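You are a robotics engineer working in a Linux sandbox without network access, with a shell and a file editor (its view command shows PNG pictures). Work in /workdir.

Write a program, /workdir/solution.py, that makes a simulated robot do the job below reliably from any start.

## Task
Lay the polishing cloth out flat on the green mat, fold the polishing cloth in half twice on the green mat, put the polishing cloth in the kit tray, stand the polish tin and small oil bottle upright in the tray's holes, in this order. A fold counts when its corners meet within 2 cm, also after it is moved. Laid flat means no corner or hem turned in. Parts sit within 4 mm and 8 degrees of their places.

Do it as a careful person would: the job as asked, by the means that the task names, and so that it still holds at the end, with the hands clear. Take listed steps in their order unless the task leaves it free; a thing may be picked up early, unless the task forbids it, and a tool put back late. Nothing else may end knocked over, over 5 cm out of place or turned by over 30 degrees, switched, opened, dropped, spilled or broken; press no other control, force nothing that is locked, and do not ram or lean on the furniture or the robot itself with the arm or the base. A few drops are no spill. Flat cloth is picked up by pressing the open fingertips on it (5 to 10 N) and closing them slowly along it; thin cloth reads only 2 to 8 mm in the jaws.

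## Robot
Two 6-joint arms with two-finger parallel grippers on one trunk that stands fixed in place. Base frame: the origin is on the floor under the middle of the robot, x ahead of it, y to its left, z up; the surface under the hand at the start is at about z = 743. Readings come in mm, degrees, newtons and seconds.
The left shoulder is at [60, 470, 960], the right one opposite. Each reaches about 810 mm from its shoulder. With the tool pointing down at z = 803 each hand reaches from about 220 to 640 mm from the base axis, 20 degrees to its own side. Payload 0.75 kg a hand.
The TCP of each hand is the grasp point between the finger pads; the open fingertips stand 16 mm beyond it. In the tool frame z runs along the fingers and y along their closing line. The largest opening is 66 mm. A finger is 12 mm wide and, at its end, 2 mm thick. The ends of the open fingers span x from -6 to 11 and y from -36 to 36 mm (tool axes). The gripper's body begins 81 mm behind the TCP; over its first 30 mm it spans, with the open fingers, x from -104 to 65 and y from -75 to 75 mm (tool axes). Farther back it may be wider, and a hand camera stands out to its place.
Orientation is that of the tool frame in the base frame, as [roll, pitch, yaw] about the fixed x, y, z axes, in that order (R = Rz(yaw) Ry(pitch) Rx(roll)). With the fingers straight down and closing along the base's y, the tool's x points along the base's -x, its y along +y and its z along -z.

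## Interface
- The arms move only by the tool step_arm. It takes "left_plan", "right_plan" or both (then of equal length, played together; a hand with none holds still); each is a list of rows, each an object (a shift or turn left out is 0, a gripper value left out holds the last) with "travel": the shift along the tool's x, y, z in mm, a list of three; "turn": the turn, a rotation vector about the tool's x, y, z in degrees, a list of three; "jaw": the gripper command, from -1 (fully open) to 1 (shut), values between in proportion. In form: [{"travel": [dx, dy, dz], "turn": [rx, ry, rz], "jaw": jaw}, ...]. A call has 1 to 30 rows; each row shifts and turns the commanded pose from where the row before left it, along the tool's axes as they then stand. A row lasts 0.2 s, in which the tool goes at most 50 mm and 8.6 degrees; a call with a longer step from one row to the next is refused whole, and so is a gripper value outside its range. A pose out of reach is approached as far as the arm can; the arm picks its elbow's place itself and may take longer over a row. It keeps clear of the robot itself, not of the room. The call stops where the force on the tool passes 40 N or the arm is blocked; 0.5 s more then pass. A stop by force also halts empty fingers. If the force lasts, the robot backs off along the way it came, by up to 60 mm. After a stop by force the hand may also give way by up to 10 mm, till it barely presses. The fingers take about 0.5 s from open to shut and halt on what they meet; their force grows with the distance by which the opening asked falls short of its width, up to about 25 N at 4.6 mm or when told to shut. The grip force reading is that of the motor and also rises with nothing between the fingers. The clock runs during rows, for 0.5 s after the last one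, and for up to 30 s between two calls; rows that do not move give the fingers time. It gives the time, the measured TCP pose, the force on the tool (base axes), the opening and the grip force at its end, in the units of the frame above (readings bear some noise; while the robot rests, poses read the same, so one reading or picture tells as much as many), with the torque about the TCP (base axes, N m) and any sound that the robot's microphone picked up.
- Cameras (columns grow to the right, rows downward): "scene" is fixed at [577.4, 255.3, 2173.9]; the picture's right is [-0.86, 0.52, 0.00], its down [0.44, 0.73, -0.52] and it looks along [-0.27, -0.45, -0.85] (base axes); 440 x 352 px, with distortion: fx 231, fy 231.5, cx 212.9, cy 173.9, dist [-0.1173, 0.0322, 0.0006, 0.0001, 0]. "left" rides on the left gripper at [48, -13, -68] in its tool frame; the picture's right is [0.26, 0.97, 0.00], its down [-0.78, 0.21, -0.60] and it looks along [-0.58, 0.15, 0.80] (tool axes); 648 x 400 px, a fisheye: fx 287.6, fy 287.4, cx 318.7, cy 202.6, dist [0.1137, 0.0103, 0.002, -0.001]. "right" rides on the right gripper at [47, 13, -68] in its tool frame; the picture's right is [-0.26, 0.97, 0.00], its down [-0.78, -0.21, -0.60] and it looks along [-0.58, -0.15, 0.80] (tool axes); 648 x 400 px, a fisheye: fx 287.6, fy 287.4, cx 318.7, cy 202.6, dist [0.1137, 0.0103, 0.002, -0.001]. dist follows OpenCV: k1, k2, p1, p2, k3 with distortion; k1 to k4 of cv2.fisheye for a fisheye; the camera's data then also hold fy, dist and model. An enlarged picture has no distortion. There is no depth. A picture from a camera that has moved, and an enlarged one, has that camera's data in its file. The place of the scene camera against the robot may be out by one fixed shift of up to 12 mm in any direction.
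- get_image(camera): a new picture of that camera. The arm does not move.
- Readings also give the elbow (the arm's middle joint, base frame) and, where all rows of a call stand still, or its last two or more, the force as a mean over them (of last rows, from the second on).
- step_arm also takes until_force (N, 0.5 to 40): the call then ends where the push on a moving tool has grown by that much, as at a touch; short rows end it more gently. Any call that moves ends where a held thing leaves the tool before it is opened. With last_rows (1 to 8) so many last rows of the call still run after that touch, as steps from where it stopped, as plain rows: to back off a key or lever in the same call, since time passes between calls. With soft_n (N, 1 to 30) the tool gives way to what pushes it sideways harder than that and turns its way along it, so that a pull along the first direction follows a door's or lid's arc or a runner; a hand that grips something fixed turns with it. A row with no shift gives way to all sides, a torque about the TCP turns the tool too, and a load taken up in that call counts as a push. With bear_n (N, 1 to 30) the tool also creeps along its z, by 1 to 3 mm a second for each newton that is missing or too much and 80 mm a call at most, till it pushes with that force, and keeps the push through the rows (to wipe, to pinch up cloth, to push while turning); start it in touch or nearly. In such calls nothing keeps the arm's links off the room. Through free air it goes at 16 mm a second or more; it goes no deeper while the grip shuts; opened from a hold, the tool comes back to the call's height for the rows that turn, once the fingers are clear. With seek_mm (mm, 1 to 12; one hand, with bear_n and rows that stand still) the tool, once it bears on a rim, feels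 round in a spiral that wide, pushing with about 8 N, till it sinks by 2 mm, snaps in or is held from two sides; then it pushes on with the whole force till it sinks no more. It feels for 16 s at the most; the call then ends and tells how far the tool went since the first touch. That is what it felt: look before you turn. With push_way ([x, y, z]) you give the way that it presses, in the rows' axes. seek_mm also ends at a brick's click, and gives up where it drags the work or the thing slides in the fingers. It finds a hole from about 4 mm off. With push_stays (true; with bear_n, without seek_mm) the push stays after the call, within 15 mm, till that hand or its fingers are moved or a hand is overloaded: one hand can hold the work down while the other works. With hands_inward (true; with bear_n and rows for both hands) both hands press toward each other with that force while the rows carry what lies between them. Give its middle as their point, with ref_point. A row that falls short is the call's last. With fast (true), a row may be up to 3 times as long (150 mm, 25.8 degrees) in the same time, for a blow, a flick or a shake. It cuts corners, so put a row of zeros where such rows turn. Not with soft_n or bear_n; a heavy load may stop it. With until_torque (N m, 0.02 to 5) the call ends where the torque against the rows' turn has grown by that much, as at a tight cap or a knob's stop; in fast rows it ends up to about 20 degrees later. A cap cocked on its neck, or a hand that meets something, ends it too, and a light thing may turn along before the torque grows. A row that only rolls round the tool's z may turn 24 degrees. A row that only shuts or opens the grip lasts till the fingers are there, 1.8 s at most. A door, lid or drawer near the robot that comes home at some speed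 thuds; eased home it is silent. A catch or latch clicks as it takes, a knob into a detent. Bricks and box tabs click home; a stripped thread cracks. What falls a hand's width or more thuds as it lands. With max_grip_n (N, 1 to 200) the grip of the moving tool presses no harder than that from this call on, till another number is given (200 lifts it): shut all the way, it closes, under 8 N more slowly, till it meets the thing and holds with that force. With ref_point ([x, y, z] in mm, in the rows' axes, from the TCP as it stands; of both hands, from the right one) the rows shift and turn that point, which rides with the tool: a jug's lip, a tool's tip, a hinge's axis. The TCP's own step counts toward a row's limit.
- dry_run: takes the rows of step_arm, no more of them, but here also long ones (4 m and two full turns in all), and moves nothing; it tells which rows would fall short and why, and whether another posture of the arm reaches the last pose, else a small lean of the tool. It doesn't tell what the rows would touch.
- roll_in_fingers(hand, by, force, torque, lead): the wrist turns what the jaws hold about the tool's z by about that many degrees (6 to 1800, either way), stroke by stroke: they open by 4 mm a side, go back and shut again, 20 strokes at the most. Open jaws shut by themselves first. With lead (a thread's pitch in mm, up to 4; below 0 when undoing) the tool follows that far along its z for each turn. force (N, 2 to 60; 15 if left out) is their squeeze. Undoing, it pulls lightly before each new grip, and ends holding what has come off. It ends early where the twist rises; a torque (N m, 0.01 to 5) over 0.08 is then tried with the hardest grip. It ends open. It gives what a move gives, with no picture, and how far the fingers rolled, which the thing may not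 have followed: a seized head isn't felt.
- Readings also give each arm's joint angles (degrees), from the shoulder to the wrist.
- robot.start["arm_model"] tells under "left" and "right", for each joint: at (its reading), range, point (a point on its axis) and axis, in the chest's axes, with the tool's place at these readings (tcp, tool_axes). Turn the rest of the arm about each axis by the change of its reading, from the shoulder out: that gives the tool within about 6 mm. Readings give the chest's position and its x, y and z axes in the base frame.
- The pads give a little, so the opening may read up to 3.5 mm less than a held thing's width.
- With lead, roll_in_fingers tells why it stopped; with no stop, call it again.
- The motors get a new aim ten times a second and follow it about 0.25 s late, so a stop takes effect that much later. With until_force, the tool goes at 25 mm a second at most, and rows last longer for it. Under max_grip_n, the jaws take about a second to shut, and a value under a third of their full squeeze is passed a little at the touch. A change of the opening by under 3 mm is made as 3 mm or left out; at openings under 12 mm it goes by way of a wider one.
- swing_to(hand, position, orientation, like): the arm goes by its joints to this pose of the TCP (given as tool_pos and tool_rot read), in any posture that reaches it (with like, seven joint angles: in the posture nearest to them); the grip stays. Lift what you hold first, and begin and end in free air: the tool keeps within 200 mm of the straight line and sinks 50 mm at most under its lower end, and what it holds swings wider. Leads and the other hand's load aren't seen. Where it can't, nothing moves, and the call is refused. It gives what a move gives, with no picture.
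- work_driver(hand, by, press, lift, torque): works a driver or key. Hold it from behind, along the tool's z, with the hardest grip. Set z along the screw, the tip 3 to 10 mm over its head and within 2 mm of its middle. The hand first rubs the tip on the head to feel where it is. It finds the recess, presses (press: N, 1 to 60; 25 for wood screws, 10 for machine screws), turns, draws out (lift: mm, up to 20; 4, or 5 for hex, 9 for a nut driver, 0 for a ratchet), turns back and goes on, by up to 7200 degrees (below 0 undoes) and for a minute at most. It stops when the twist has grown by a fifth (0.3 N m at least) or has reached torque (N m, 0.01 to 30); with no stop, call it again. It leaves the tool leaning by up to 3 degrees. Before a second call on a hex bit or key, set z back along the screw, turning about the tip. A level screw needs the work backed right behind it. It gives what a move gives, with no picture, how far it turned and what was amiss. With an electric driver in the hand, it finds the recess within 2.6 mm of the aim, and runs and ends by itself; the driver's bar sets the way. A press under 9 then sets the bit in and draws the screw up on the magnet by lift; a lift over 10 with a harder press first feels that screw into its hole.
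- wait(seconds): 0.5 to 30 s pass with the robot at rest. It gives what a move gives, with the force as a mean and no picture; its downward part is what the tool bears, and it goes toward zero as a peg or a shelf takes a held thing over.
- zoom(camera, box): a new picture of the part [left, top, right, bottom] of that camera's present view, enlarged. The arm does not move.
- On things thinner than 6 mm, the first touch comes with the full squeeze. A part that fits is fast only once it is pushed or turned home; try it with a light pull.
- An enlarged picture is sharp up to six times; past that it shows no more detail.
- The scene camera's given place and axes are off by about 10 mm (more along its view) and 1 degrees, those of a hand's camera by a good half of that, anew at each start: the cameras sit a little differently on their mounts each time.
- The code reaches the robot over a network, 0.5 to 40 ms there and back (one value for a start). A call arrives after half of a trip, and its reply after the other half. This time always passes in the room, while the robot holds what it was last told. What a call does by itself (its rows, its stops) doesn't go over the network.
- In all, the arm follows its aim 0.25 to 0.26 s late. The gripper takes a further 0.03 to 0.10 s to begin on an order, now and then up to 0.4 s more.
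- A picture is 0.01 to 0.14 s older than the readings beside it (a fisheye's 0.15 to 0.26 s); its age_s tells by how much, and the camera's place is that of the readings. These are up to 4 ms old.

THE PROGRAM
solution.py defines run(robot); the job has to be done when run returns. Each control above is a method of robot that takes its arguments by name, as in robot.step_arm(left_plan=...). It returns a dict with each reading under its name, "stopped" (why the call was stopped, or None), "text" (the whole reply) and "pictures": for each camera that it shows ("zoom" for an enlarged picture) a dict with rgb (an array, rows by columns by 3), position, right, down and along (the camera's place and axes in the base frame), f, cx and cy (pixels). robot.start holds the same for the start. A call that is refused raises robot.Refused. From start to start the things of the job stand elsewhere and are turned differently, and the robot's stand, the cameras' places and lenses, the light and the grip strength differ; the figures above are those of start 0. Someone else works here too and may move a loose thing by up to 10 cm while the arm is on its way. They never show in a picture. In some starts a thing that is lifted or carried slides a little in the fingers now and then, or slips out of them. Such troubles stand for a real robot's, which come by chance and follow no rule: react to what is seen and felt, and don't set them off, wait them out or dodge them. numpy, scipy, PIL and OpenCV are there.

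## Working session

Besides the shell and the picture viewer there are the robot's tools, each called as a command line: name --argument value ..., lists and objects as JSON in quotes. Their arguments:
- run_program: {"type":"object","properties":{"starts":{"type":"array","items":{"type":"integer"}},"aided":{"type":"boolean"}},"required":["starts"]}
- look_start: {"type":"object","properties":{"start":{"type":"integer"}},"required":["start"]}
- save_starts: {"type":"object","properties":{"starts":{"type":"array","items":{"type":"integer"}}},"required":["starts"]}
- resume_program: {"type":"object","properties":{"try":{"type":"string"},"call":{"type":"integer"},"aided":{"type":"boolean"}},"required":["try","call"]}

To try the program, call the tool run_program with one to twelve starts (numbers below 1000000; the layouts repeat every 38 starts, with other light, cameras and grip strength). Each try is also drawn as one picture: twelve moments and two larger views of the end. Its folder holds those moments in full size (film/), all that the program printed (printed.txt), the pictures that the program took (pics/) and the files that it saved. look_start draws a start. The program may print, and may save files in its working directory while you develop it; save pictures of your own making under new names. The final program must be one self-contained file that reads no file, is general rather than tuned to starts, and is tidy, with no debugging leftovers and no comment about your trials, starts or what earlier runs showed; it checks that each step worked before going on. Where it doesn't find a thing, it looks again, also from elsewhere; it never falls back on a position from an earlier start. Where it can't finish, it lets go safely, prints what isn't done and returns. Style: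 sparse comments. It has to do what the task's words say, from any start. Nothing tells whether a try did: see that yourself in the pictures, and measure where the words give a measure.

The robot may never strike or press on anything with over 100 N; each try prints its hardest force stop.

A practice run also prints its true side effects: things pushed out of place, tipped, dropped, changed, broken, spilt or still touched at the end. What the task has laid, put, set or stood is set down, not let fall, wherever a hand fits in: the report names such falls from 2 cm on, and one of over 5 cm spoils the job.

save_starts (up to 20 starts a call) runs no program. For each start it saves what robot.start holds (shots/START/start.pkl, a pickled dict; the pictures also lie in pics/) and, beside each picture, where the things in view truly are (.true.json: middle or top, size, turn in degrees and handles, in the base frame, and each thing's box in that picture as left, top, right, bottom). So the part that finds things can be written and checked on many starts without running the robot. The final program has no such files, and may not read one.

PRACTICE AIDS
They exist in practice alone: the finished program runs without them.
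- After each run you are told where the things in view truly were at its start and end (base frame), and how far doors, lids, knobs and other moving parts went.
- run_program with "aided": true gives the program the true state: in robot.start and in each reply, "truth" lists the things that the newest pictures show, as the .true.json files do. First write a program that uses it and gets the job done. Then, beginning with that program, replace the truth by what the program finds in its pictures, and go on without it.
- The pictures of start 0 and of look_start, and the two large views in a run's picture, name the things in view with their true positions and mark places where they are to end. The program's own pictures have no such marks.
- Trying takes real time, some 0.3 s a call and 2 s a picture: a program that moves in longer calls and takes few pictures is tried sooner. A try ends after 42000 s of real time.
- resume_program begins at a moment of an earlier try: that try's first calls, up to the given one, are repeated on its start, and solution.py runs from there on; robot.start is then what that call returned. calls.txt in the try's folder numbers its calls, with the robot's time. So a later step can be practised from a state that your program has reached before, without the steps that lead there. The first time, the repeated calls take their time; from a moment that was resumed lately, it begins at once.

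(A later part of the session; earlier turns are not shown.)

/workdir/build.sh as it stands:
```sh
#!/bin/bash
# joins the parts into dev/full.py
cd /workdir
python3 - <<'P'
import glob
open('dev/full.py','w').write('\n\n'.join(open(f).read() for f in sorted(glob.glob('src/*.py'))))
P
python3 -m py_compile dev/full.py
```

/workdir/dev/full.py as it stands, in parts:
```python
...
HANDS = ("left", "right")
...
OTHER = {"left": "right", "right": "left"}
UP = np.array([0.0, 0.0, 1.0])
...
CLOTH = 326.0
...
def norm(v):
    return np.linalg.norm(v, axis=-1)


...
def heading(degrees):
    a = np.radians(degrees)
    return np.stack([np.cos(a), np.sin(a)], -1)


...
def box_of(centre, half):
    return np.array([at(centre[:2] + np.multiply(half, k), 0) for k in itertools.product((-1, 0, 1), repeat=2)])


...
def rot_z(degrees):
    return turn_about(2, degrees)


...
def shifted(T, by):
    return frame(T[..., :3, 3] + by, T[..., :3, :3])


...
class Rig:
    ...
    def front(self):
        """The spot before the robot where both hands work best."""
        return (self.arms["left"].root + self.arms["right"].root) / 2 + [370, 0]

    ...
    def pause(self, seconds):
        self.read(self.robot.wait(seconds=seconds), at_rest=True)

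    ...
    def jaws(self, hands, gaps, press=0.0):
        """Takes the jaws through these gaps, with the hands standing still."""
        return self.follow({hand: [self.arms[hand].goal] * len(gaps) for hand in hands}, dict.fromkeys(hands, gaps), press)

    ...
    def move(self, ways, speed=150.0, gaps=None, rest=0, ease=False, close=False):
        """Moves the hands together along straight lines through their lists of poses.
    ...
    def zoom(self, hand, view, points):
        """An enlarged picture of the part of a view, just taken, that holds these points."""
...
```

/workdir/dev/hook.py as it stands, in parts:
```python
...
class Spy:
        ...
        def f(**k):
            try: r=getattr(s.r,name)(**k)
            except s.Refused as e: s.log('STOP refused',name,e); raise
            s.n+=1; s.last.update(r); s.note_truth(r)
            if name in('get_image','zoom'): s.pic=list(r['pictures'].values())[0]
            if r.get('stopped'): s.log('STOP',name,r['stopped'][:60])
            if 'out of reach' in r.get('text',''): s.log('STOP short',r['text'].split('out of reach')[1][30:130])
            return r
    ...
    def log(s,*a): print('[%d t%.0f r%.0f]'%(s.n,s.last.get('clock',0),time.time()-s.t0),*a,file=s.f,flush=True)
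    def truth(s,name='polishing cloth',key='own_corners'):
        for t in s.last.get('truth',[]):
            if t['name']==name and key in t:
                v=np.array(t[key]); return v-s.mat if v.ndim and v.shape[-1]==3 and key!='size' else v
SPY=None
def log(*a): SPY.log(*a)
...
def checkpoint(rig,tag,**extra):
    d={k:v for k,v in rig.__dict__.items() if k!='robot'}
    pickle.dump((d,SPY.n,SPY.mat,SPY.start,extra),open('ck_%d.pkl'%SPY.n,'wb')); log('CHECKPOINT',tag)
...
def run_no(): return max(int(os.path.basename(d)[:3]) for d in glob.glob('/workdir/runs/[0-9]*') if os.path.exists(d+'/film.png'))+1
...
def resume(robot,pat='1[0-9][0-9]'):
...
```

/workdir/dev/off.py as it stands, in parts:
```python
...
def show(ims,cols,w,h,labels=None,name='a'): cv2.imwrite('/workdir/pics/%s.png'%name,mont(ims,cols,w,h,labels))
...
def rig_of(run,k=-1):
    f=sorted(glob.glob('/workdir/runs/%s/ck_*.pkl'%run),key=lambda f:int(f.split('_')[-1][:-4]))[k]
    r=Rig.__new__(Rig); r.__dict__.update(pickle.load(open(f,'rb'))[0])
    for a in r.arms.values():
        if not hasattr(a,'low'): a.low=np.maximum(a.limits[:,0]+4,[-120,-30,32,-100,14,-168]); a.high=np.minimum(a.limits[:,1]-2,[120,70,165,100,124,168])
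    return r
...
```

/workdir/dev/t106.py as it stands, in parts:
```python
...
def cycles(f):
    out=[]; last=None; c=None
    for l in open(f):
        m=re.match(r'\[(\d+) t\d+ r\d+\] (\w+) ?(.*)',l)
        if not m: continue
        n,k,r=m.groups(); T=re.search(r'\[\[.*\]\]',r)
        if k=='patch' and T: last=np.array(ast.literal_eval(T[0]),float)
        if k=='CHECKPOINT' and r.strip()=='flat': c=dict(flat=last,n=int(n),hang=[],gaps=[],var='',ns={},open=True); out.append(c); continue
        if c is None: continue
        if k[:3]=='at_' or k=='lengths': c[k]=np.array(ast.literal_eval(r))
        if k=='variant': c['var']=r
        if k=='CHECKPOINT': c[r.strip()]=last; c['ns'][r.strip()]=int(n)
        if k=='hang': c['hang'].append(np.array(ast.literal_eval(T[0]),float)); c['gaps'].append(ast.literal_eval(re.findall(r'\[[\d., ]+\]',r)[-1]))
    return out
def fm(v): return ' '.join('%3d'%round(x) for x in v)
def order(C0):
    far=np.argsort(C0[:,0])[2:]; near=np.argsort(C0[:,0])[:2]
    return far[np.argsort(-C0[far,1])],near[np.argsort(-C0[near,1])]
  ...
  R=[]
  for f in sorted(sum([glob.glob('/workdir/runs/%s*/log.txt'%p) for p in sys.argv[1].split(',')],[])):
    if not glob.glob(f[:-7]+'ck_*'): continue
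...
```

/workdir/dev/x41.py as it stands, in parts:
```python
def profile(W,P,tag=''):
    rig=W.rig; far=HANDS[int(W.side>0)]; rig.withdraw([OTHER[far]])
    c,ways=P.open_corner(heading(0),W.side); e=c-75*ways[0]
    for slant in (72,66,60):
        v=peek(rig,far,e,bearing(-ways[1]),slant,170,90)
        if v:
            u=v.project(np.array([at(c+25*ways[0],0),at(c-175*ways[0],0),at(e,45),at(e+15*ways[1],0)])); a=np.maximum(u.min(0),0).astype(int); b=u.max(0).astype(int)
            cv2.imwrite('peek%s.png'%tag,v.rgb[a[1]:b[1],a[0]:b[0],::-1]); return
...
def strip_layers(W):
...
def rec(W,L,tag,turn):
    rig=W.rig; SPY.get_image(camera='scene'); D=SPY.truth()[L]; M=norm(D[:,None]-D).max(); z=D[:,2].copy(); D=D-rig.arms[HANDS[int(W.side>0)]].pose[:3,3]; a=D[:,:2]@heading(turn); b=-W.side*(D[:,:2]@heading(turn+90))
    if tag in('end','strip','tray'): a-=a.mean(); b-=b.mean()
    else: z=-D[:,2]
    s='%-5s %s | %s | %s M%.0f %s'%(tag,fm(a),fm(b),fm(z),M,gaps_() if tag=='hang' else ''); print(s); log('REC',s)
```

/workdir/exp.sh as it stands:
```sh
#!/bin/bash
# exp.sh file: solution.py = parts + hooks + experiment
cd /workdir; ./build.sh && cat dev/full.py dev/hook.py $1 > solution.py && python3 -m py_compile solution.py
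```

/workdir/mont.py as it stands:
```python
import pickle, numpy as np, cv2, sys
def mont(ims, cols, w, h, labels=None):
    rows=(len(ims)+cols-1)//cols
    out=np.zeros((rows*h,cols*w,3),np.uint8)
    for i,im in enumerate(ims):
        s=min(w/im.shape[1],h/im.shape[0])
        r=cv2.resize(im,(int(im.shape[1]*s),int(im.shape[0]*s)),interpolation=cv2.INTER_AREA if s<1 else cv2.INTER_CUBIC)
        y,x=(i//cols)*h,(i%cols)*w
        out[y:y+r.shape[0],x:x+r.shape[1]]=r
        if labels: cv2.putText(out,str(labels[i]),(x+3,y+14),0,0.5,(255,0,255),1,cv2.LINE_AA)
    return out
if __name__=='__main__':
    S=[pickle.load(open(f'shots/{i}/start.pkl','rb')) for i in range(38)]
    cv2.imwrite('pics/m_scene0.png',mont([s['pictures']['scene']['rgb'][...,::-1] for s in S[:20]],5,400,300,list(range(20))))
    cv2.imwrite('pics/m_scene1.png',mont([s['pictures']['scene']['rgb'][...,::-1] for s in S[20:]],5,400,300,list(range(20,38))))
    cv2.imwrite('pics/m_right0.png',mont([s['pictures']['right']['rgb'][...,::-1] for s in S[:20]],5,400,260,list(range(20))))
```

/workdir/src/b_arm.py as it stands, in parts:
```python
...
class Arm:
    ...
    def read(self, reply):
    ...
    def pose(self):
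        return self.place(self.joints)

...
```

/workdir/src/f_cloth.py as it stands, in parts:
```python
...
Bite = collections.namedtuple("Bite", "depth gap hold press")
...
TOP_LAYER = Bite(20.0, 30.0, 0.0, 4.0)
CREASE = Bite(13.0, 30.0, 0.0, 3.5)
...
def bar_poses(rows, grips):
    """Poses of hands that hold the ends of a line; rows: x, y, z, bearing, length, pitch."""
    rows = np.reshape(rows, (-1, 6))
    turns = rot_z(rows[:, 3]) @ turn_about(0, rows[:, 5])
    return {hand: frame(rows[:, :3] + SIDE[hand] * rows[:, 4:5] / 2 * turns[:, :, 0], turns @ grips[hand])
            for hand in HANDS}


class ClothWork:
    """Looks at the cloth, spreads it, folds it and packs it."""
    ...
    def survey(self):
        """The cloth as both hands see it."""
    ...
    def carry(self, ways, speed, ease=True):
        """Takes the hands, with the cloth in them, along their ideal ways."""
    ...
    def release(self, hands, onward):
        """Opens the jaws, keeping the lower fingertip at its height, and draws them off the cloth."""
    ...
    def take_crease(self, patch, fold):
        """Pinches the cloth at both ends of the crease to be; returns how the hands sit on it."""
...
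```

```bash
cd /workdir; cat dev/e44.py | tail -22; grep -H "CHECKPOINT strip" runs/129_*/log.txt | sed 's/runs.129_start//; s/.log.txt:\[/ /; s/ t.*//' | tr '\n' ';'; cat dev/off.py dev/ed.py
```

```text
    rows = [(*f.centre + (short*(235-(150-hang))/235 + CLOTH / 4 - hang+3) * heading(f.turn), 11+(z-11)*k, 90 + f.turn, first[4] + 1, pitch) for short, z in W.DESCENT]
    W.carry(bar_poses([(*first[:2], hang+30, *first[3:])],g),90); W.carry(bar_poses(rows[0],g),90); rig.pause(1.01); rec(W,L,'hang',f.turn)
    W.carry(bar_poses(rows[1:], g), 60); W.release(HANDS, -1.5 * heading(f.turn))
    W.extent = box_of(f.centre, np.abs(rot_z(f.turn)[:2, :2]) @ [CLOTH / 4, first[4] / 2] + 30); W.bite=TOP_LAYER
    P=W.survey(); rec(W,L,'end',f.turn); return P
PLAN={127:dict(m='a',d=14,lift=28,G=26,h=5.2),128:dict(m='b',d=14,G=56,h=5.2)}
def trial(W,P,L,V):
    rig=W.rig; far=HANDS[int(W.side>0)]; print(V)
    f=W.folds[1]._replace(bite=Bite(5,30,V.get('h0',0),3.5),lead=0)
    plan=crease_plan(W,P,f,[],8,V['d']); LIFT[0]=V.get('lift',7)
    W.pinch(*plan); low={h:shifted(a.target,-LIFT[0]*UP) for h,a in rig.arms.items()}; LIFT[0]=20; G=V['G']
    rig.jaws(HANDS,[14,G,G])
    if V['m']=='a':
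        rig.move({h:shifted(T,5*UP) for h,T in low.items()},50,close=True); rig.jaws(HANDS,[18,12.5,V['h'],V['h'],V['h']])
    else: rig.move(low,30,close=True); W.scoop(low,plan[2],G,V['h'],3.5)
    g={hand: rot_z(-W.bar[3]) @ T[:3, :3] for hand, T in plan[0].items()}
    P=hang_lay(W,L,g,f,V.get('hang',125)); checkpoint(rig,'packet',P=P); profile(W,P,'%d'%SPY.n); return P
@guarded
def run(robot):
    global SNAP
    SNAP=False
    rig=resume(robot); W=ClothWork(rig); trial(W,SPY.extra['P'],strip_layers(W),PLAN[run_no()])
13 186;13 412;2 255;2 591;20 166;20 485;41 160;41 433;45 147;45 432;52 170;52 504;63 256;63 454;64 210;64 459;70 151;70 482;import sys,glob,pickle,os,time
sys.path.insert(0,'/workdir'); sys.path.insert(0,'/workdir/dev')
from full import *
from mont import mont
np.set_printoptions(precision=2,suppress=True,linewidth=190)
def load(f):
    f=f[:-4]; d=pickle.load(open(f+'.pkl','rb')); p=dict(d['p']); p['rgb']=cv2.imread(f+'.png')[...,::-1].copy()
    v=View(p,d['pose'],d['cast']); v.meta=d; v.name=f.split('/')[-3].replace('start','')+'/'+f.split('/')[-1]; return v
def meta(f): return pickle.load(open(f[:-4]+'.pkl','rb'))
def files(pat,kind=None,fn=None):
    return [f for f in sorted(glob.glob('/workdir/runs/'+pat+'/v/*.pkl')) if (kind is None or meta(f)['kind']==kind) and (fn is None or fn in meta(f)['stack'])]
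def truth(v,name='polishing cloth',key='own_corners'):
    for t in v.meta['truth'] or []:
        if t['name']==name and key in t:
            x=np.array(t[key]); return x-v.meta['mat'] if x.ndim and x.shape[-1]==3 else x
def line(im,v,a,b,col,n=60):
    for u in v.project(np.linspace(a,b,n)): cv2.circle(im,(int(u[0]),int(u[1])),1,col,-1)
def show(ims,cols,w,h,labels=None,name='a'): cv2.imwrite('/workdir/pics/%s.png'%name,mont(ims,cols,w,h,labels))
def sends(run):
    f=open('/workdir/runs/%s/send.pkl'%run,'rb'); o=[]
    while 1:
        try: o.append(pickle.load(f))
        except EOFError: return o
import types,full
_m=types.ModuleType('devmod'); sys.modules['devmod']=_m; _m.__dict__.update(full.__dict__)
def rig_of(run,k=-1):
    f=sorted(glob.glob('/workdir/runs/%s/ck_*.pkl'%run),key=lambda f:int(f.split('_')[-1][:-4]))[k]
    r=Rig.__new__(Rig); r.__dict__.update(pickle.load(open(f,'rb'))[0])
    for a in r.arms.values():
        if not hasattr(a,'low'): a.low=np.maximum(a.limits[:,0]+4,[-120,-30,32,-100,14,-168]); a.high=np.minimum(a.limits[:,1]-2,[120,70,165,100,124,168])
    return r
def yt(T): return int(bearing(-T[:2,0])),int(np.degrees(np.arccos(-T[2,2])))
import json
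def ideal(s):
    st=pickle.load(open('/workdir/shots/%d/start.pkl'%s,'rb')); rig=Rig(types.SimpleNamespace(start=st)); T={}
    for f in glob.glob('/workdir/shots/%d/pics/*.true.json'%s):
        for t in json.load(open(f))['things']: T.setdefault(t['name'],{}).update(t)
    if 'green mat' not in T: return None
    mat=np.array(T['green mat']['top']); rig.mat=mat
    for a in rig.arms.values(): a.base=frame(-mat); a.goal=a.solve(a.home)
    for n in('polish tin','small oil bottle'):
        if n in T: t=T[n]; rig.things[n]=((np.array(t['centre'])-mat)[:2],np.array(t['size'][:2])/2,t['foot_top_z'][1]-743)
    rig.things['tray']=(np.array([-40,-385.]),np.array([155,116.]),27); return rig
def rep(f,old,new,n=1):
    f='/workdir/'+f; s=open(f).read(); assert s.count(old)>=1,('missing',old[:60]); assert n is None or s.count(old)==n,('many',old[:60]); open(f,'w').write(s.replace(old,new))
def cut(f,a,b,new):
    f='/workdir/'+f; s=open(f).read(); i=s.index(a); j=s.index(b,i+1) if b else len(s); open(f,'w').write(s[:i]+new+s[j:])
def add(f,new): open('/workdir/'+f,'a').write(new)
```

```bash
cd /workdir; cat src/d_rig.py
```

```text
# ---------------------------------------------------------------- moving and looking

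class Rig:
    """Both arms and their cameras."""

    # the upper front edge of the robot's plate, and the upper front left corner of its trunk
    PLATE_EDGE = np.array([186.0, 0.0, 838.0])
    TRUNK_CORNER = np.array([108.0, 100.0, 1500.0])
    LEANS = np.moveaxis(np.mgrid[-90:91:6.0, -90:91:6.0], 0, -1)

    def __init__(self, robot):
        self.robot = robot
        self.arms = {hand: Arm(hand, robot.start) for hand in HANDS}
        self.lenses = {hand: Lens(robot.start["pictures"][hand]) for hand in HANDS}
        self.calibration = Calibration(self.arms)
        self.casts = {}
        self.things = {}
        self.at_rest = True

    @property
    def front(self):
        """The spot before the robot where both hands work best."""
        return (self.arms["left"].root + self.arms["right"].root) / 2 + [370, 0]

    def nearer(self, point):
        return min(HANDS, key=lambda hand: norm(self.arms[hand].root - point[:2]))

    @contextlib.contextmanager
    def touching(self, name):
        """Lets the hands come close to this thing for a while."""
        thing = self.things.pop(name)
        try:
            yield
        finally:
            self.things[name] = thing

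    def send(self, joints, gaps=None, **options):
        """Plays rows of joint commands; tells why the robot stopped short of their end, if it did."""
        paths = {hand: np.vstack([self.arms[hand].command, rows]) for hand, rows in joints.items()}
        parts = np.ceil(leg_lengths({hand: self.arms[hand].tool(path) for hand, path in paths.items()}, 48, 8.2))
        marks = np.concatenate([[0], *(row + np.arange(1, count + 1) / count for row, count in enumerate(parts))])
        plans = {}
        for hand, path in paths.items():
            tools = self.arms[hand].tool(np.transpose([np.interp(marks, np.arange(len(path)), q) for q in path.T]))
            plans[hand] = [{"travel": step[:3, 3].round(6).tolist(), "turn": vec_rot(step[:3, :3]).round(6).tolist()}
                           for step in np.linalg.inv(tools[:-1]) @ tools[1:]]
            if gaps and hand in gaps:
                openings = np.atleast_1d(gaps[hand])
                for row, gap in zip(plans[hand], np.interp(marks[1:] - 1, np.arange(len(openings)), openings)):
                    row["jaw"] = float(1 - 2 * gap / FULL_GAP)
            self.arms[hand].command = path[-1]
        for first in range(0, len(marks) - 1, 30):
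            reply = self.read(self.robot.step_arm(
                **{hand + "_plan": plan[first:first + 30] for hand, plan in plans.items()}, **options))
            if reply["stopped"] or "out of reach" in reply["text"]:
                self.anchor(joints)
                return reply["stopped"] or "out of reach"
        return ""

    def read(self, reply, at_rest=False):
        self.at_rest = at_rest
        for arm in self.arms.values():
            arm.read(reply)
        return reply

    def pause(self, seconds):
        self.read(self.robot.wait(seconds=seconds), at_rest=True)

    def anchor(self, hands):
        """Holds the hands where they are, by a command that does not build on the ones before."""
        for hand in hands:
            arm = self.arms[hand]
            arm.goal, arm.lead = arm.joints.copy(), np.zeros(6)
            arm.command = arm.aim(arm.goal, 0)
            tool = arm.tool(arm.command)
            angles = Rotation.from_matrix(tool[:3, :3]).as_euler("xyz", degrees=True)
            try:
                self.read(self.robot.swing_to(hand=hand, position=tool[:3, 3].tolist(),
                                              orientation=angles.tolist(), like=arm.posture))
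            except self.robot.Refused:
                arm.command = arm.joints.copy()

    def follow(self, joints, gaps=None, press=0.0):
        """Follows joint paths; gaps and press may change from row to row."""
        return self.send({hand: [self.arms[hand].aim(*row) for row in zip(path, np.broadcast_to(press, len(path)))]
                          for hand, path in joints.items()}, gaps)

    def jaws(self, hands, gaps, press=0.0):
        """Takes the jaws through these gaps, with the hands standing still."""
        return self.follow({hand: [self.arms[hand].goal] * len(gaps) for hand in hands}, dict.fromkeys(hands, gaps), press)

    def room(self, hand, joints):
        """Clearance of an arm from the bench, the robot's own plate and the things about."""
        arm = self.arms[hand]
        balls = arm.balls(joints)
        plate = apply(arm.base, self.PLATE_EDGE)
        gaps = [balls[..., 2:, 2] - arm.RADII[2:], norm(np.maximum((balls - plate)[..., ::2], 0)) - arm.RADII]
        trunk = (arm.base[:2, 3], self.TRUNK_CORNER[:2], self.TRUNK_CORNER[2] + arm.base[2, 3])
        for centre, half, top in (trunk, *self.things.values()):
            outside = np.concatenate([np.abs(balls[..., :2] - centre) - half, balls[..., 2:] - top], -1)
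            gaps.append(norm(np.maximum(outside, 0)) - arm.RADII)
        return np.concatenate(gaps, -1).min(-1)

    def apart(self, joints):
        """Clearance between the arms; one that is not named stands still."""
        left, right = (arm.balls(joints.get(hand, arm.goal)) for hand, arm in self.arms.items())
        radii = Arm.RADII + Arm.BERTHS
        return (norm(left[..., :, None, :] - right[..., None, :, :]) - radii - radii[:, None]).min((-1, -2))

    def feasible(self, poses, slack=0.0):
        """Which of the hands' poses are within reach and clear of everything."""
        joints = {hand: self.arms[hand].solve(T) for hand, T in poses.items()}
        ok = self.apart(joints) > 10 - 5 * slack
        for hand, T in poses.items():
            ok = ok & (self.arms[hand].margin(T) > -slack) & (self.room(hand, joints[hand]) > 6 - 3 * slack)
        return ok

    def clear_above(self, hand, poses):
        """Which poses the hand can go straight down to, with the other one at rest."""
        away = {OTHER[hand]: self.arms[OTHER[hand]].home}
        return np.all([self.feasible({hand: shifted(poses, z * UP), **away}) for z in (-2, 65)], 0)

    def move(self, ways, speed=150.0, gaps=None, rest=0, ease=False, close=False):
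        """Moves the hands together along straight lines through their lists of poses.

        A close move is a short one that is meant to come near things."""
        ways = {hand: [self.arms[hand].target, *np.reshape(way, (-1, 4, 4))] for hand, way in ways.items()}
        times = np.r_[0, np.cumsum(leg_lengths(ways, 0.2 * speed, 6))]
        count = int(np.ceil(times[-1])) + 3 * ease
        pace = np.minimum(np.minimum(np.arange(count), np.arange(count)[::-1]) + 1, 4 if ease else 1)
        ticks = np.r_[np.cumsum(pace) / pace.sum(), np.ones(rest)] * times[-1]
        poses = {hand: along(way, np.interp(ticks, times, np.arange(len(times)))) for hand, way in ways.items()}
        if not close and not self.feasible({hand: T[min(2, count - 1):] for hand, T in poses.items()}, slack=3).all():
            raise Failure("a move was out of reach or in the way of something")
        return self.follow({hand: self.arms[hand].solve(T) for hand, T in poses.items()}, gaps)

    def settle(self, hand, pose, tolerance):
        """Comes down to a pose aslant, so that the joints' friction repeats, till the hand is there."""
        arm = self.arms[hand]
        for _ in range(4):
            self.move({hand: [shifted(pose, at(6 * heading(arm.outward(pose[:3, 3]) + 90), 14)), pose]}, 45, close=True)
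            self.trim([hand])
            if norm((arm.pose - pose)[:2, 3]) < tolerance:
                return

    def seek(self, hand):
        """Lets the robot feel for a hole with what the hand holds."""
        self.send({hand: [self.arms[hand].command] * 3}, bear_n=6, seek_mm=5)
        self.anchor([hand])

    def strains(self, hand, ideal, partner=None):
        """Costs of a grid of leans from an ideal pose, and the grid's two axes.

        With the other hand's fingertips at partner, leaning about the line to it is cheap."""
        arm, point = self.arms[hand], ideal[:3, 3]
        line = heading(arm.outward(point)) if partner is None else (partner - point)[:2]
        axes = unit([at(line, 0), at(perp(line), 0)])
        poses = frame(point, rot_vec(self.LEANS.reshape(-1, 2) @ axes) @ ideal[:3, :3])
        joints = arm.solve(poses)
        if partner is None:
            spare = self.apart({hand: joints}) - 20
        else:
            spare = norm(line) / 2 - 7 - ((arm.balls(joints) - point) @ axes[0] + arm.RADII)[:, :len(arm.BALLS)].max(1)
        short = np.maximum([4 - arm.margin(poses, roll=False), 6 - self.room(hand, joints) / 2, -spare / 2], 0).sum(0)
        costs = norm(self.LEANS / [70, 70 if partner is None else 40]) ** 2
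        return costs + 0.3 * short.reshape(costs.shape) ** 2, axes

    def leaning(self, hand, ideals, partners):
        """Poses near the ideal ones that lean smoothly, and no more than reach and room need."""
        costs, axes = zip(*(self.strains(hand, T, partner) for T, partner in zip(ideals, partners)))
        size = len(self.LEANS)
        totals = [(norm(self.LEANS) / 16) ** 2 + costs[0]]
        steps = -(norm(self.LEANS[size // 2 - 2:size // 2 + 3, size // 2 - 2:size // 2 + 3]) / 16) ** 2
        for cost in costs[1:]:
            totals.append(ndimage.grey_erosion(totals[-1], structure=steps, mode="nearest") + cost)
        leans = []
        for total in totals[::-1]:
            step = (norm(self.LEANS - leans[-1]) / 16) ** 2 if leans else 0
            leans.append(self.LEANS.reshape(-1, 2)[np.argmin(total + step)])
        leans = ndimage.gaussian_filter1d(leans[::-1], 0.7, axis=0, mode="nearest")
        poses = frame(ideals[:, :3, 3], rot_vec(np.einsum("ni,nij->nj", leans, axes)) @ ideals[:, :3, :3])
        return self.arms[hand].within_limits(poses)

    def steer(self, ways):
        """Close-set poses along lists of ideal poses, leant to stay within reach."""
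        ways = {hand: [self.arms[hand].target, *np.reshape(way, (-1, 4, 4))] for hand, way in ways.items()}
        counts = np.ceil(leg_lengths(ways, 22, 8))
        marks = np.concatenate([leg + np.arange(1, count + 1) / count for leg, count in enumerate(counts)])
        ideals = {hand: along(way, marks) for hand, way in ways.items()}
        return {hand: self.leaning(hand, T, ideals[OTHER[hand]][:, :3, 3] if len(ways) == 2 else [None] * len(T))
                for hand, T in ideals.items()}

    def route(self, stages):
        """Joint paths through these stages, or None if they come too near something."""
        here = {hand: arm.goal for hand, arm in self.arms.items()}
        legs = []
        for stage in stages:
            count = 1
            for hand, end in stage.items():
                tools = self.arms[hand].chain(np.linspace(here[hand], end, 21))
                steps = np.linalg.inv(tools[:-1]) @ tools[1:]
                count = max(count, norm(steps[:, :3, 3]).max() / 1.9, norm(vec_rot(steps[:, :3, :3])).max() / 0.31)
            ticks = np.cumsum(np.r_[0, np.ones(int(count + 0.4)), 0.5, 0.15])[:, None]
            legs.append({hand: q + (stage.get(hand, q) - q) * ticks / ticks[-1] for hand, q in here.items()})
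            here.update(stage)
        moving = {hand for stage in stages for hand in stage}
        joints = {hand: np.vstack([legs[0][hand][:1], *(leg[hand][1:] for leg in legs)]) for hand in moving}
        checks = [(self.apart(joints), 25)]
        for hand, path in joints.items():
            checks += [(self.room(hand, path), 25), (self.arms[hand].place(path)[:, 2, 3], 100)]
        if any(gaps.min() < min(wanted, gaps[0] - 5, max(gaps[-1] - 5, 0)) for gaps, wanted in checks):
            return None
        return {hand: path[1:] for hand, path in joints.items()}

    def swing(self, poses, gaps=None, spare=1):
        """Moves the hands through free air by their joints, by a detour if need be."""
        ends = {hand: self.arms[hand].solve(pose) for hand, pose in poses.items()}
        homes = {hand: self.arms[hand].solve(self.arms[hand].home) for hand in poses}
        singly = [{hand: end} for hand, end in ends.items()]
        plans = [[ends], singly, singly[::-1]]
        for share in (0.15, 0.3, 0.6, 1.0):
            plans.append([{hand: share * homes[hand] + (1 - share) * (self.arms[hand].goal + end) / 2
                           for hand, end in ends.items()}, ends])
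        for order in itertools.permutations(poses):
            backs = [{hand: np.r_[self.arms[hand].goal[0], homes[hand][1:5], self.arms[hand].goal[5]]} for hand in order]
            fronts = {hand: np.r_[end[0], homes[hand][1:5], end[5]] for hand, end in ends.items()}
            plans.append([*backs, fronts, *singly])
        for detours in np.random.default_rng(0).normal([0, -15, 10, 0, 0, 0], [12, 10, 20, 10, 10, 30], (80, 2, 6)):
            plans.append([{hand: np.clip(end + detour, self.arms[hand].low, self.arms[hand].high)
                           for (hand, end), detour in zip(ends.items(), detours)}, ends])
        for stages in plans:
            joints = self.route(stages)
            if joints:
                if not self.follow(joints, gaps):
                    return self.trim(joints, 0.5)
                if spare:
                    return self.swing(poses, gaps, spare - 1)
                raise Failure("an arm was stopped on its way")
        raise Failure("no clear way for the arms")

    def withdraw(self, hands=HANDS):
        """Raises the hands and takes them to their places of rest."""
        low = {hand: self.arms[hand] for hand in hands if self.arms[hand].target[2, 3] < 60}
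        if low:
            self.move(self.steer({hand: shifted(arm.target, UP * (70 - arm.target[2, 3])) for hand, arm in low.items()}), close=True)
        away = {hand: self.arms[hand].home for hand in hands if not np.allclose(self.arms[hand].target, self.arms[hand].home, atol=1)}
        if away:
            self.swing(away)

    def trim(self, hands, share=1.0):
        """After a move in free air, makes up for what the hands fell short by."""
        for hand in hands:
            arm = self.arms[hand]
            arm.bias = np.clip(arm.bias + share * (arm.goal - arm.joints), -1.5, 1.5)

    def look(self, hand, learn=True):
        """A picture from a hand; where the mat is in it, the calibration learns from it."""
        arm = self.arms[hand]
        if not self.at_rest:
            self.pause(0.5)
        picture = self.robot.get_image(camera=hand)["pictures"][hand]
        view = View(picture, arm.pose @ arm.eye, self.casts.get(hand))
        known = len(self.calibration.shots[hand])
        found = learn and fit_grid(view, *((15, 5) if known < 4 else (4, 1)))
        if not found:
            return view
        pose, covariance = found
        self.casts[hand] = view.cast
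        shifts = fit_cells(view, pose, 300 if known < 1 else 60)
        strays = norm(shifts + pose[:2, 3] - view.pose[:2, 3])
        if len(shifts) == 1 and known < 4 or len(shifts) and known >= 3 and strays.min() < 7:
            view.pose = shifted(pose, at(shifts[np.argmin(strays)], 0))
            self.calibration.add(hand, view.pose, covariance)
            self.calibration.fit()
        return view

    def zoom(self, hand, view, points):
        """An enlarged picture of the part of a view, just taken, that holds these points."""
        pixels = view.project(points)
        low, high = np.maximum(pixels.min(0), 0), np.minimum(pixels.max(0), view.lens.size)
        if (high - low).min() < 10:
            return view
        picture = self.robot.zoom(camera=hand, box=[int(x) for x in (*low, *high)])["pictures"]["zoom"]
        return View(picture, view.pose, view.cast)

    def viewpoint(self, hand, point, distance, yaw, slant, row=85):
        """Hand pose that shows the point in this picture row, looking along yaw at this slant."""
        arm, lens = self.arms[hand], self.lenses[hand]
        ray = arm.eye[:3, :3] @ lens.rays([lens.centre[0], row])
        right = unit(arm.eye[:3, 0] - ray * (ray @ arm.eye[:3, 0]))
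        sight = hand_pose(point, yaw, slant)[..., :3, :3]
        R = sight @ np.array([np.cross(right, ray), right, ray])
        return frame(point - distance * sight[..., 2] - R @ arm.eye[:3, 3], R)

    def hidden(self, hand, poses, points, joints):
        """For each pose, the share of the points that its camera misses, with the other arm at joints."""
        arm, other, lens = self.arms[hand], self.arms[OTHER[hand]], self.lenses[hand]
        points = np.vstack([points, 0.4 * (points + np.roll(points, 1, 0)) + 0.2 * points.mean(0)])
        eyes = (poses @ arm.eye)[:, None, :3, 3]
        sights = unit(points - eyes)
        rays = sights @ poses[:, :3, :3]
        outside = (np.abs(lens.pixels(rays @ arm.eye[:3, :3]) - lens.size / 2) > lens.size / 2 - 6).any(-1)
        jaws = arm.eye[:3, 3] + rays * ((np.sign(rays[..., 1:2]) * 32 - arm.eye[1, 3]) / rays[..., 1:2])
        fingers = (jaws[..., 2] < 3) & (np.abs(jaws[..., 0]) < 12 - 0.25 * jaws[..., 2])
        plate = apply(arm.base, self.PLATE_EDGE) - eyes
        ledge = sights[..., 0] * plate[..., 2] / sights[..., 2] < plate[..., 0]
        limbs = (norm(np.cross(other.balls(joints) - eyes[:, :, None], sights[:, :, None])) < other.RADII).any(-1)
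        return (outside | fingers | ledge | limbs).mean(1)

    def lookout(self, hand, points, slant=0.0, partner=None):
        """A near pose from which the hand sees the points at about this slant, with the other hand at partner."""
        arm, other = self.arms[hand], self.arms[OTHER[hand]]
        centre = (points.min(0) + points.max(0)) / 2
        turns, slants, distances = (a.ravel() for a in np.mgrid[-45:46:15, 16:65:6, 220:561:40])
        poses = np.vstack([self.viewpoint(hand, centre, distances[:, None], arm.outward(centre) + turns, slants, row)
                           for row in (90, 115, 140)])
        cost = np.tile(np.abs(slants - slant) + 0.3 * np.abs(turns) + distances / 10, 3)
        partner = other.target if partner is None else partner
        joints = {hand: arm.solve(poses), other.hand: other.solve(partner)}
        ok = (arm.margin(poses) > 1) & (self.room(hand, joints[hand]) > 25) & (self.apart(joints) > 35)
        if not ok.any():
            return None
        return poses[ok][np.argmin(cost[ok] + 250 * self.hidden(hand, poses[ok], points, joints[other.hand]))]

    def inspect(self, hand, points, slant=0.0):
        """Takes a hand to where it sees the points; returns an enlarged view of them, or None."""
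        pose = self.lookout(hand, points, slant)
        if pose is None:
            return None
        self.swing({hand: pose}, {hand: FULL_GAP})
        return self.zoom(hand, self.look(hand), np.vstack([ring_of(p, 20, z) for p in points for z in (0, 60)]))

    def calibrate(self):
        """Looks at the mat from a spread of postures."""
        # x and y of the point looked at, distance, turn from the arm's direction, slant
        stations = [(0, 60, 450, 0, 22), (-40, 120, 380, 50, 15), (40, 130, 380, -45, 20),
                    (-120, 170, 260, 85, 15), (60, 180, 260, 0, 35), (-130, 170, 240, -70, 15),
                    (-140, 170, 230, 0, -12), (-60, 100, 420, 20, 10), (0, 150, 330, -20, 30),
                    (-100, 150, 300, 40, 25), (-80, 140, 300, -50, 5)]
        for x, y, distance, turn, slant in stations:
            poses = {}
            for hand, arm in self.arms.items():
                point = np.array([x, SIDE[hand] * y, 0.0])
                options = self.viewpoint(hand, point, distance, arm.outward(point) + SIDE[hand] * turn,
                                         slant + np.arange(0, 30, 5))
                options = options[(arm.margin(options) > 0) & (self.room(hand, arm.solve(options)) > 15)]
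                if len(options) and len(self.calibration.shots[hand]) < 7:
                    poses[hand] = options[0]
            if len(poses) == 2 and not self.feasible(poses):
                hand = min(HANDS, key=lambda h: -len(self.calibration.shots[h]))
                poses[hand] = self.arms[hand].home
            if poses and self.feasible(poses):
                self.swing(poses, dict.fromkeys(poses, FULL_GAP))
                for hand in poses:
                    self.look(hand)
        if min(len(shots) for shots in self.calibration.shots.values()) < 4:
            raise Failure("the green mat was not found")
```

```bash
cd /workdir; cat dev/x41.py > dev/e46.py; cat >> dev/e46.py <<'E'
def shot(W,tag):
    far=HANDS[int(W.side>0)]; W.rig.pause(.5)
    r=SPY.zoom(camera=far,box=[220,130,420,330]); cv2.imwrite('fin%04d_%s.png'%(SPY.n,tag),r['pictures']['zoom']['rgb'][...,::-1])
def deepen(W,V):
    rig=W.rig; poses={h:a.target for h,a in W.arms.items()}; shot(W,'a')
    rig.move({h:shifted(T,V['fin']*UP) for h,T in poses.items()},60,close=True); shot(W,'b')
    rig.jaws(HANDS,[14,26,26]); shot(W,'c')
    rig.move({h:shifted(T,-15*UP) for h,T in poses.items()},50,close=True); shot(W,'d')
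    rig.jaws(HANDS,[18,12.5,12.5]); shot(W,'e')
    rig.jaws(HANDS,[V['h']]*3); shot(W,'f')
    rig.move({h:shifted(T,40*UP) for h,T in poses.items()},60,close=True); shot(W,'g')
def lay2(W,L,g,f):
    first=W.bar
    rows = [(*f.centre + (CLOTH / 4 + 3 + (short - 1) * f.hang) * heading(f.turn), 11 + rise * (f.hang - 11),90 + f.turn, first[4] + 1, W.PITCH) for short, rise in W.DESCENT]
    W.carry(bar_poses((*first[:2], f.hang + 35, *first[3:]),g),90); W.carry(bar_poses(rows[0],g),90); shot(W,'h'); rec(W,L,'hang',f.turn)
    W.carry(bar_poses(rows[1:], g), 60); W.release(HANDS, -1.5 * heading(f.turn))
    W.extent = box_of(f.centre, np.abs(rot_z(f.turn)[:2, :2]) @ [CLOTH / 4, first[4] / 2] + 30); W.bite=TOP_LAYER
    P=W.survey(); rec(W,L,'end',f.turn); return P
PLAN={130:dict(fin=18,h=0)}
def trial(W,P,L,V):
    print(V); f=W.folds[1]._replace(hang=125); g=W.take_crease(P,f); deepen(W,V)
    P=lay2(W,L,g,f); checkpoint(W.rig,'packet',P=P); profile(W,P,'%d'%SPY.n)
@guarded
def run(robot):
    global SNAP
    SNAP=False
    rig=resume(robot); W=ClothWork(rig); trial(W,SPY.extra['P'],strip_layers(W),PLAN[run_no()])
E
cat > dev/t135.py <<'E'
from off import *
F=[f for p in sys.argv[1:] for f in sorted(glob.glob('/workdir/runs/%s*/fin*.png'%p))]
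show([cv2.imread(f) for f in F],4,380,380,[f.split('/')[-2]+' '+f.split('fin')[-1][:-4] for f in F])
E
./exp.sh dev/e46.py
```

```text
(no output)
```

resume_program --try "129_start45" --call 147 --aided true

```text
start 45: the program ran to its end; ended at 310 s after 56 calls; force stops 0; side effects: none; picture: runs/130_start45/film.png
truly, at the start (base frame, mm): polishing cloth middle [419.0, -140.0, 759.0], its own corners [[383.0, -40.0, 744.0], [418.0, -135.0, 744.0], [520.0, -235.0, 744.0], [349.0, -121.0, 744.0]], 27% lying open; green mat top [393.0, -69.0, 743.0], turned -90.0 degrees; kit tray top [314.0, -454.0, 745.0], turned -90.0 degrees; polish tin middle [251.0, 242.0, 754.0], turned 137.0 degrees; small oil bottle middle [504.0, 246.0, 777.0], turned 69.0 degrees; kit tray middle [353.0, -454.0, 755.0], turned -90.0 degrees
truly, at the end (base frame, mm): polishing cloth middle [464.0, -23.0, 749.0], its own corners [[563.0, -77.0, 747.0], [511.0, -85.0, 744.0], [570.0, -61.0, 744.0], [570.0, -60.0, 745.0]], 26% lying open; green mat top [393.0, -69.0, 743.0], turned -90.0 degrees; polish tin middle [251.0, 242.0, 754.0], turned 137.0 degrees; small oil bottle middle [504.0, 246.0, 777.0], turned 69.0 degrees; kit tray middle [353.0, -454.0, 755.0], turned -90.0 degrees; four-slot shelf middle [383.0, 630.0, 746.0], turned -90.0 degrees; teak offcut middle [768.0, -429.0, 751.0], turned -102.0 degrees; sample fob middle [554.0, 569.0, 760.0], turned -90.0 degrees; three-slot shelf middle [473.0, 630.0, 746.0], turned -90.0 degrees; yellow sample disc middle [602.0, 581.0, 773.0], turned -90.0 degrees; red sample disc middle [602.0, 639.0, 773.0], turned -90.0 degrees; sample holder middle [578.0, 640.0, 748.0], turned -90.0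 degrees
{'fin': 18, 'h': 0}
hang  -25  -1   4  20 |  13  12  10  25 | 132 150 146 130 M46 [4.1, 4.1]
end   -45  19  19   7 |  -1  -4  -4   9 |   1   1   2   4 M64
```

```bash
cd /workdir/dev; python3 t135.py 130
```

```text
(no output)
```

View /workdir/pics/a.png

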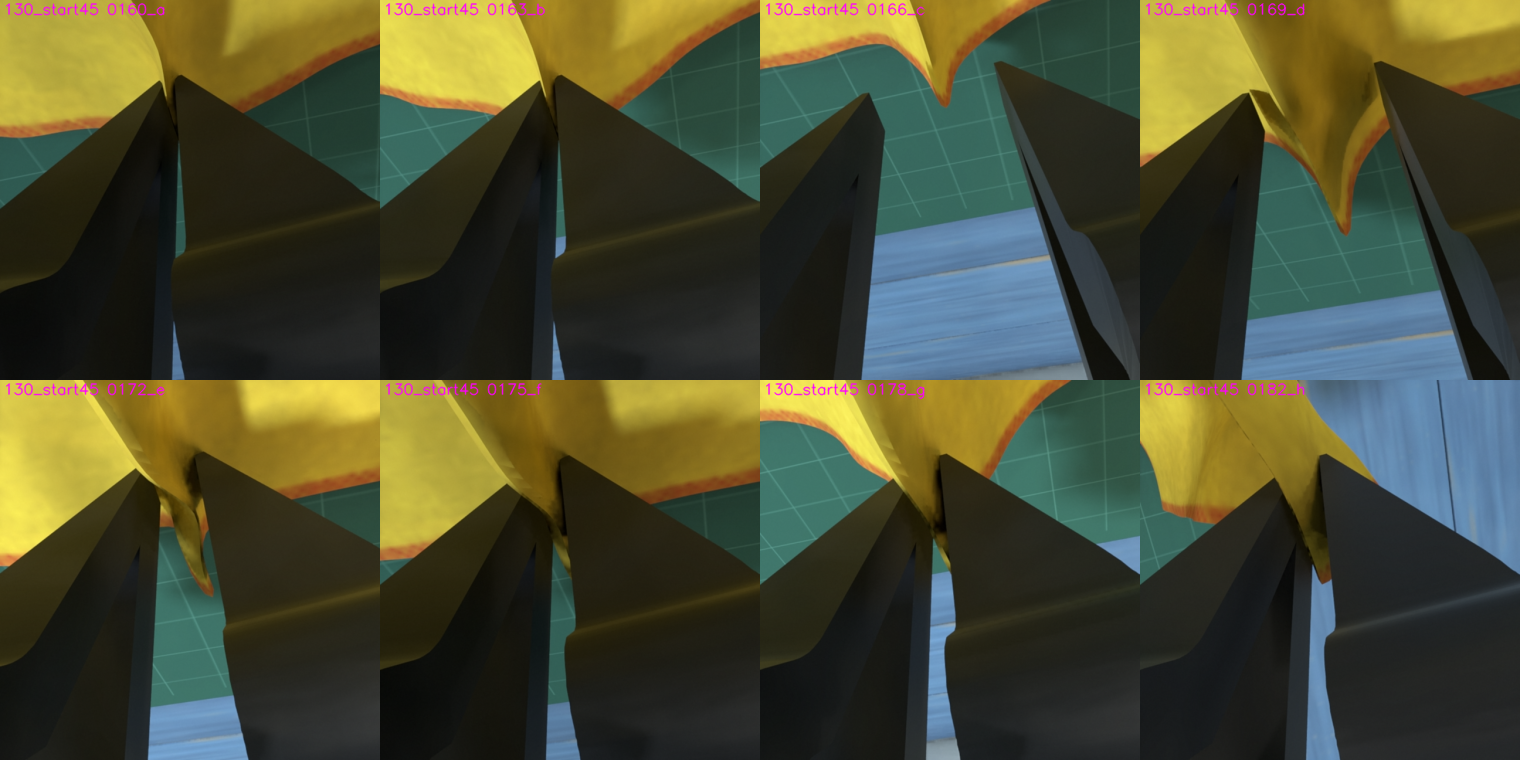

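```bash
cd /workdir/dev; cat > t136.py <<'E'
from t106 import *
R=[]
for f in sorted(sum([glob.glob('/workdir/runs/%s*/log.txt'%p) for p in sys.argv[1].split(',')],[])):
    run=f.split('/')[-2]
    if not glob.glob(f[:-7]+'ck_*'): continue
    m=1 if rig_of(run).front[1]>0 else -1; lines=open(f).read().split('\n')
    for j,c in enumerate(cycles(f)):
        if 'packet' not in c or c['var'][:1]=='B' or len(c['hang'])<4: continue
        A,B=order(c['flat']); i=int(m>0); L=[A[i],B[i],B[1-i],A[1-i]]; D=c['packet'][L]; E=D[:,:2]-D[:,:2].mean(0); M=norm(D[:,None]-D).max()
        H=c['hang'][3][L]; H0=c['hang'][2][L]
        p=[l for l in lines if ' pinch ' in l and c['ns']['strip']<int(l[1:].split()[0])<c['ns']['packet']]
        g=ast.literal_eval(re.search(r'\[[\d., ]+\]',p[-1][14:])[0]); z=-H0[:,2]
        R.append(((z[1]+z[2]-z[0]-z[3])/2,'%-7s %s pinch open %.1f closed %.1f hold %.1f %.1f'%(run.replace('start',''),c['var'],g[i],g[1-i],c['gaps'][-1][i],c['gaps'][-1][1-i])+' z '+fm(z)+' | '+fm(-H[:,2])+' y '+fm(-m*H[:,1])+' | end '+fm(E@heading(20*m))+' M%d'%M))
for s,r in sorted(R): print('%3.0f'%s,r)
E
python3 t136.py 129
```

```text
 -0 129_13  AfH pinch open 2.4 closed 2.0 hold 5.1 5.1 z 168 167 168 168 | 156 153 159 159 y  70  63 -82 -72 | end  -8 -26   4  30 M154
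  1 129_70  Afh pinch open 3.2 closed 3.2 hold 4.5 4.5 z 134 134 129 127 | 134 135 128 127 y  78  83  82  91 | end  -8   0   3   5 M14
  3 129_13  AFH pinch open 2.0 closed 2.4 hold 5.4 4.8 z 126 129 127 124 | 124 127 125 121 y  86  88  78  87 | end  -7   1   4   2 M15
  6 129_2   AFH pinch open 3.6 closed 2.5 hold 4.5 4.8 z 135 143 140 137 | 133 142 137 133 y  75  77  75  77 | end  -5   1   1   3 M9
  6 129_64  Afh pinch open 2.3 closed 3.1 hold 4.8 4.6 z 139 141 140 131 | 135 137 137 124 y  79  79  72  83 | end  -7  -1   5   2 M13
  6 129_70  AFH pinch open 3.1 closed 2.5 hold 4.3 4.9 z 156 159 159 149 | 145 150 150 139 y -25 -28 -134 -130 | end -42 -42  43  42 M121
  8 129_64  AfH pinch open 2.1 closed 2.9 hold 5.0 5.5 z 139 143 141 129 | 136 141 138 125 y  76  74  72  87 | end  -7  -1   5   2 M14
  8 129_63  AFh pinch open 2.8 closed 2.7 hold 4.2 4.8 z 132 130 120 101 | 129 127 121  95 y  73  84  79  93 | end  -1   4   0  -3 M21
 11 129_2   AFh pinch open 2.2 closed 2.8 hold 4.8 4.2 z 139 145 152 136 | 136 142 148 132 y  83  64  66  73 | end -12   8   7  -3 M31
 12 129_45  AFh pinch open 3.0 closed 1.9 hold 5.5 4.4 z 109 120 148 135 | 107 119 148 133 y  90  92  71  78 | end -26  -7  20  13 M53
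 16 129_63  AFh pinch open 2.1 closed 2.2 hold 4.3 4.1 z 136 152 152 137 | 134 149 149 133 y  78  57  59  74 | end -10   1  10  -1 M25
 16 129_41  AfH pinch open 2.2 closed 1.8 hold 5.0 4.7 z 141 155 155 137 | 139 153 153 132 y  80  71  72  81 | end  -9   7   7  -5 M21
 16 129_20  Afh pinch open 2.0 closed 2.0 hold 4.3 4.7 z 139 153 155 136 | 139 154 156 134 y  72  52  63  76 | end -12   8  10  -6 M29
 16 129_45  AfH pinch open 1.9 closed 3.0 hold 4.8 5.2 z 140 156 153 136 | 141 157 155 137 y  79  72  71  86 | end -12   7   9  -4 M24
 16 129_52  AFH pinch open 2.1 closed 2.8 hold 4.9 5.2 z 137 154 150 134 | 130 147 148 132 y  79  69  62  83 | end -26  -4  15  16 M47
 17 129_20  AFh pinch open 2.3 closed 2.7 hold 4.3 4.7 z 133 146 148 127 | 133 146 147 124 y  86  71  72  81 | end -10   5  11  -7 M25
 24 129_52  AfH pinch open 2.1 closed 2.1 hold 4.2 4.5 z 147 171 171 146 | 150 159 161 148 y  72 -32 -16  64 | end  17 -56  43  -4 M111
 32 129_41  AfH pinch open 2.2 closed 2.2 hold 6.5 4.3 z 129 167 162 135 | 124 159 154 130 y  83 -49 -25  84 | end -18 -30  55  -7 M162
```

```bash
cd /workdir; cat dev/x41.py > dev/e47.py; cat >> dev/e47.py <<'E'
def slip(W,tag):
    SPY.get_image(camera='scene'); D=SPY.truth()[W.L]; y=D[:,1]*np.sign(D[:,1]-D[:,1].mean())
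    if not hasattr(W,'y0'): W.y0=y
    d=W.y0-y; a=W.arms[HANDS[int(W.side>0)]]; b=W.arms[OTHER[a.hand]]
    print('%-4s outer %d %d inner %d %d gaps %.1f %.1f z %.1f %.1f'%(tag,d[0],d[3],d[1],d[2],a.gap,b.gap,a.pose[2,3],b.pose[2,3]))
def scoop(self, poses, ways, gap, hold, press):
    rig=self.rig; slip(self,'0'); rig.jaws(poses,[gap]*2,[press/2,press]); slip(self,'p')
    for g in V['steps']: rig.jaws(poses,list(np.atleast_1d(g).repeat(2)),press); slip(self,str(g))
    rig.jaws(poses,[hold]*2,[press,0]); slip(self,'off')
    rig.move({hand: shifted(T, 20 * UP) for hand, T in poses.items()}, 60, close=True); slip(self,'up')
ClothWork.scoop=scoop
ST=[(25,20),(15,11),7.5,4.3,0]
PLAN={131:dict(b=(13,30,0,3.5),steps=ST),132:dict(b=(13,30,0,10),steps=ST),133:dict(b=(13,40,0,7),steps=[(35,30)]+ST)}
@guarded
def run(robot):
    global SNAP,V,CREASE
    SNAP=False; V=PLAN[run_no()]; CREASE=Bite(*V['b']); print(V['b'])
    rig=resume(robot); W=ClothWork(rig); W.L=strip_layers(W); W.take_crease(SPY.extra['P'],W.folds[1])
E
./exp.sh dev/e47.py
```

```text
(no output)
```

resume_program --try "129_start45" --call 147 --aided true

```text
start 45: the program ran to its end; ended at 254 s after 24 calls; force stops 0; side effects: care cloth is still touched; picture: runs/131_start45/film.png
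truly, at the start (base frame, mm): polishing cloth middle [419.0, -140.0, 759.0], its own corners [[383.0, -40.0, 744.0], [418.0, -135.0, 744.0], [520.0, -235.0, 744.0], [349.0, -121.0, 744.0]], 27% lying open; green mat top [393.0, -69.0, 743.0], turned -90.0 degrees; kit tray top [314.0, -454.0, 745.0], turned -90.0 degrees; polish tin middle [251.0, 242.0, 754.0], turned 137.0 degrees; small oil bottle middle [504.0, 246.0, 777.0], turned 69.0 degrees; kit tray middle [353.0, -454.0, 755.0], turned -90.0 degrees
truly, at the end (base frame, mm): polishing cloth middle [438.0, -39.0, 748.0], its own corners [[509.0, 113.0, 749.0], [519.0, -184.0, 746.0], [518.0, -193.0, 744.0], [500.0, 124.0, 744.0]], 47% lying open; green mat top [393.0, -69.0, 743.0], turned -90.0 degrees; kit tray top [314.0, -454.0, 745.0], turned -90.0 degrees; polish tin middle [251.0, 242.0, 754.0], turned 137.0 degrees; small oil bottle middle [504.0, 246.0, 777.0], turned 69.0 degrees; kit tray middle [353.0, -454.0, 755.0], turned -90.0 degrees
(13, 30, 0, 3.5)
0    outer 0 0 inner 0 0 gaps 29.6 30.0 z 3.8 7.4
p    outer 1 0 inner 1 0 gaps 29.6 30.0 z 3.4 7.3
(25, 20) outer 8 5 inner 8 3 gaps 20.0 20.0 z 3.4 7.3
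(15, 11) outer 12 8 inner 6 -1 gaps 10.0 13.7 z 3.1 7.3
7.5  outer 15 9 inner 7 0 gaps 7.4 6.7 z 3.3 7.3
4.3  outer 16 9 inner 7 0 gaps 3.0 4.8 z 3.2 7.2
0    outer 16 9 inner 7 0 gaps 1.9 3.0 z 3.3 7.1
off  outer 16 9 inner 7 0 gaps 1.9 3.0 z 3.4 7.2
up   outer 20 9 inner 11 0 gaps 1.9 3.0 z 25.5 24.3
```

resume_program --try "129_start45" --call 147 --aided true

```text
start 45: the program ran to its end; ended at 254 s after 24 calls; force stops 0; side effects: care cloth is still touched; picture: runs/132_start45/film.png
truly, at the start (base frame, mm): polishing cloth middle [419.0, -140.0, 759.0], its own corners [[383.0, -40.0, 744.0], [418.0, -135.0, 744.0], [520.0, -235.0, 744.0], [349.0, -121.0, 744.0]], 27% lying open; green mat top [393.0, -69.0, 743.0], turned -90.0 degrees; kit tray top [314.0, -454.0, 745.0], turned -90.0 degrees; polish tin middle [251.0, 242.0, 754.0], turned 137.0 degrees; small oil bottle middle [504.0, 246.0, 777.0], turned 69.0 degrees; kit tray middle [353.0, -454.0, 755.0], turned -90.0 degrees
truly, at the end (base frame, mm): polishing cloth middle [441.0, -40.0, 748.0], its own corners [[516.0, 109.0, 748.0], [520.0, -186.0, 746.0], [523.0, -187.0, 744.0], [514.0, 112.0, 744.0]], 46% lying open; green mat top [393.0, -69.0, 743.0], turned -90.0 degrees; kit tray top [314.0, -454.0, 745.0], turned -90.0 degrees; polish tin middle [251.0, 242.0, 754.0], turned 137.0 degrees; small oil bottle middle [504.0, 246.0, 777.0], turned 69.0 degrees; kit tray middle [353.0, -454.0, 755.0], turned -90.0 degrees
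(13, 30, 0, 10)
0    outer 0 0 inner 0 0 gaps 29.6 30.0 z 3.5 7.6
p    outer 0 0 inner 1 0 gaps 29.6 30.0 z 2.8 6.9
(25, 20) outer 10 4 inner 11 5 gaps 19.6 20.0 z 3.0 7.1
(15, 11) outer 14 9 inner 14 9 gaps 10.4 11.5 z 2.9 7.0
7.5  outer 16 8 inner 16 8 gaps 7.8 7.4 z 3.0 6.8
4.3  outer 17 10 inner 16 10 gaps 3.7 4.4 z 3.0 6.8
0    outer 17 10 inner 16 10 gaps 2.2 3.0 z 3.0 6.8
off  outer 17 10 inner 16 10 gaps 2.2 3.0 z 3.3 7.0
up   outer 16 13 inner 16 12 gaps 2.2 3.0 z 23.3 24.5
```

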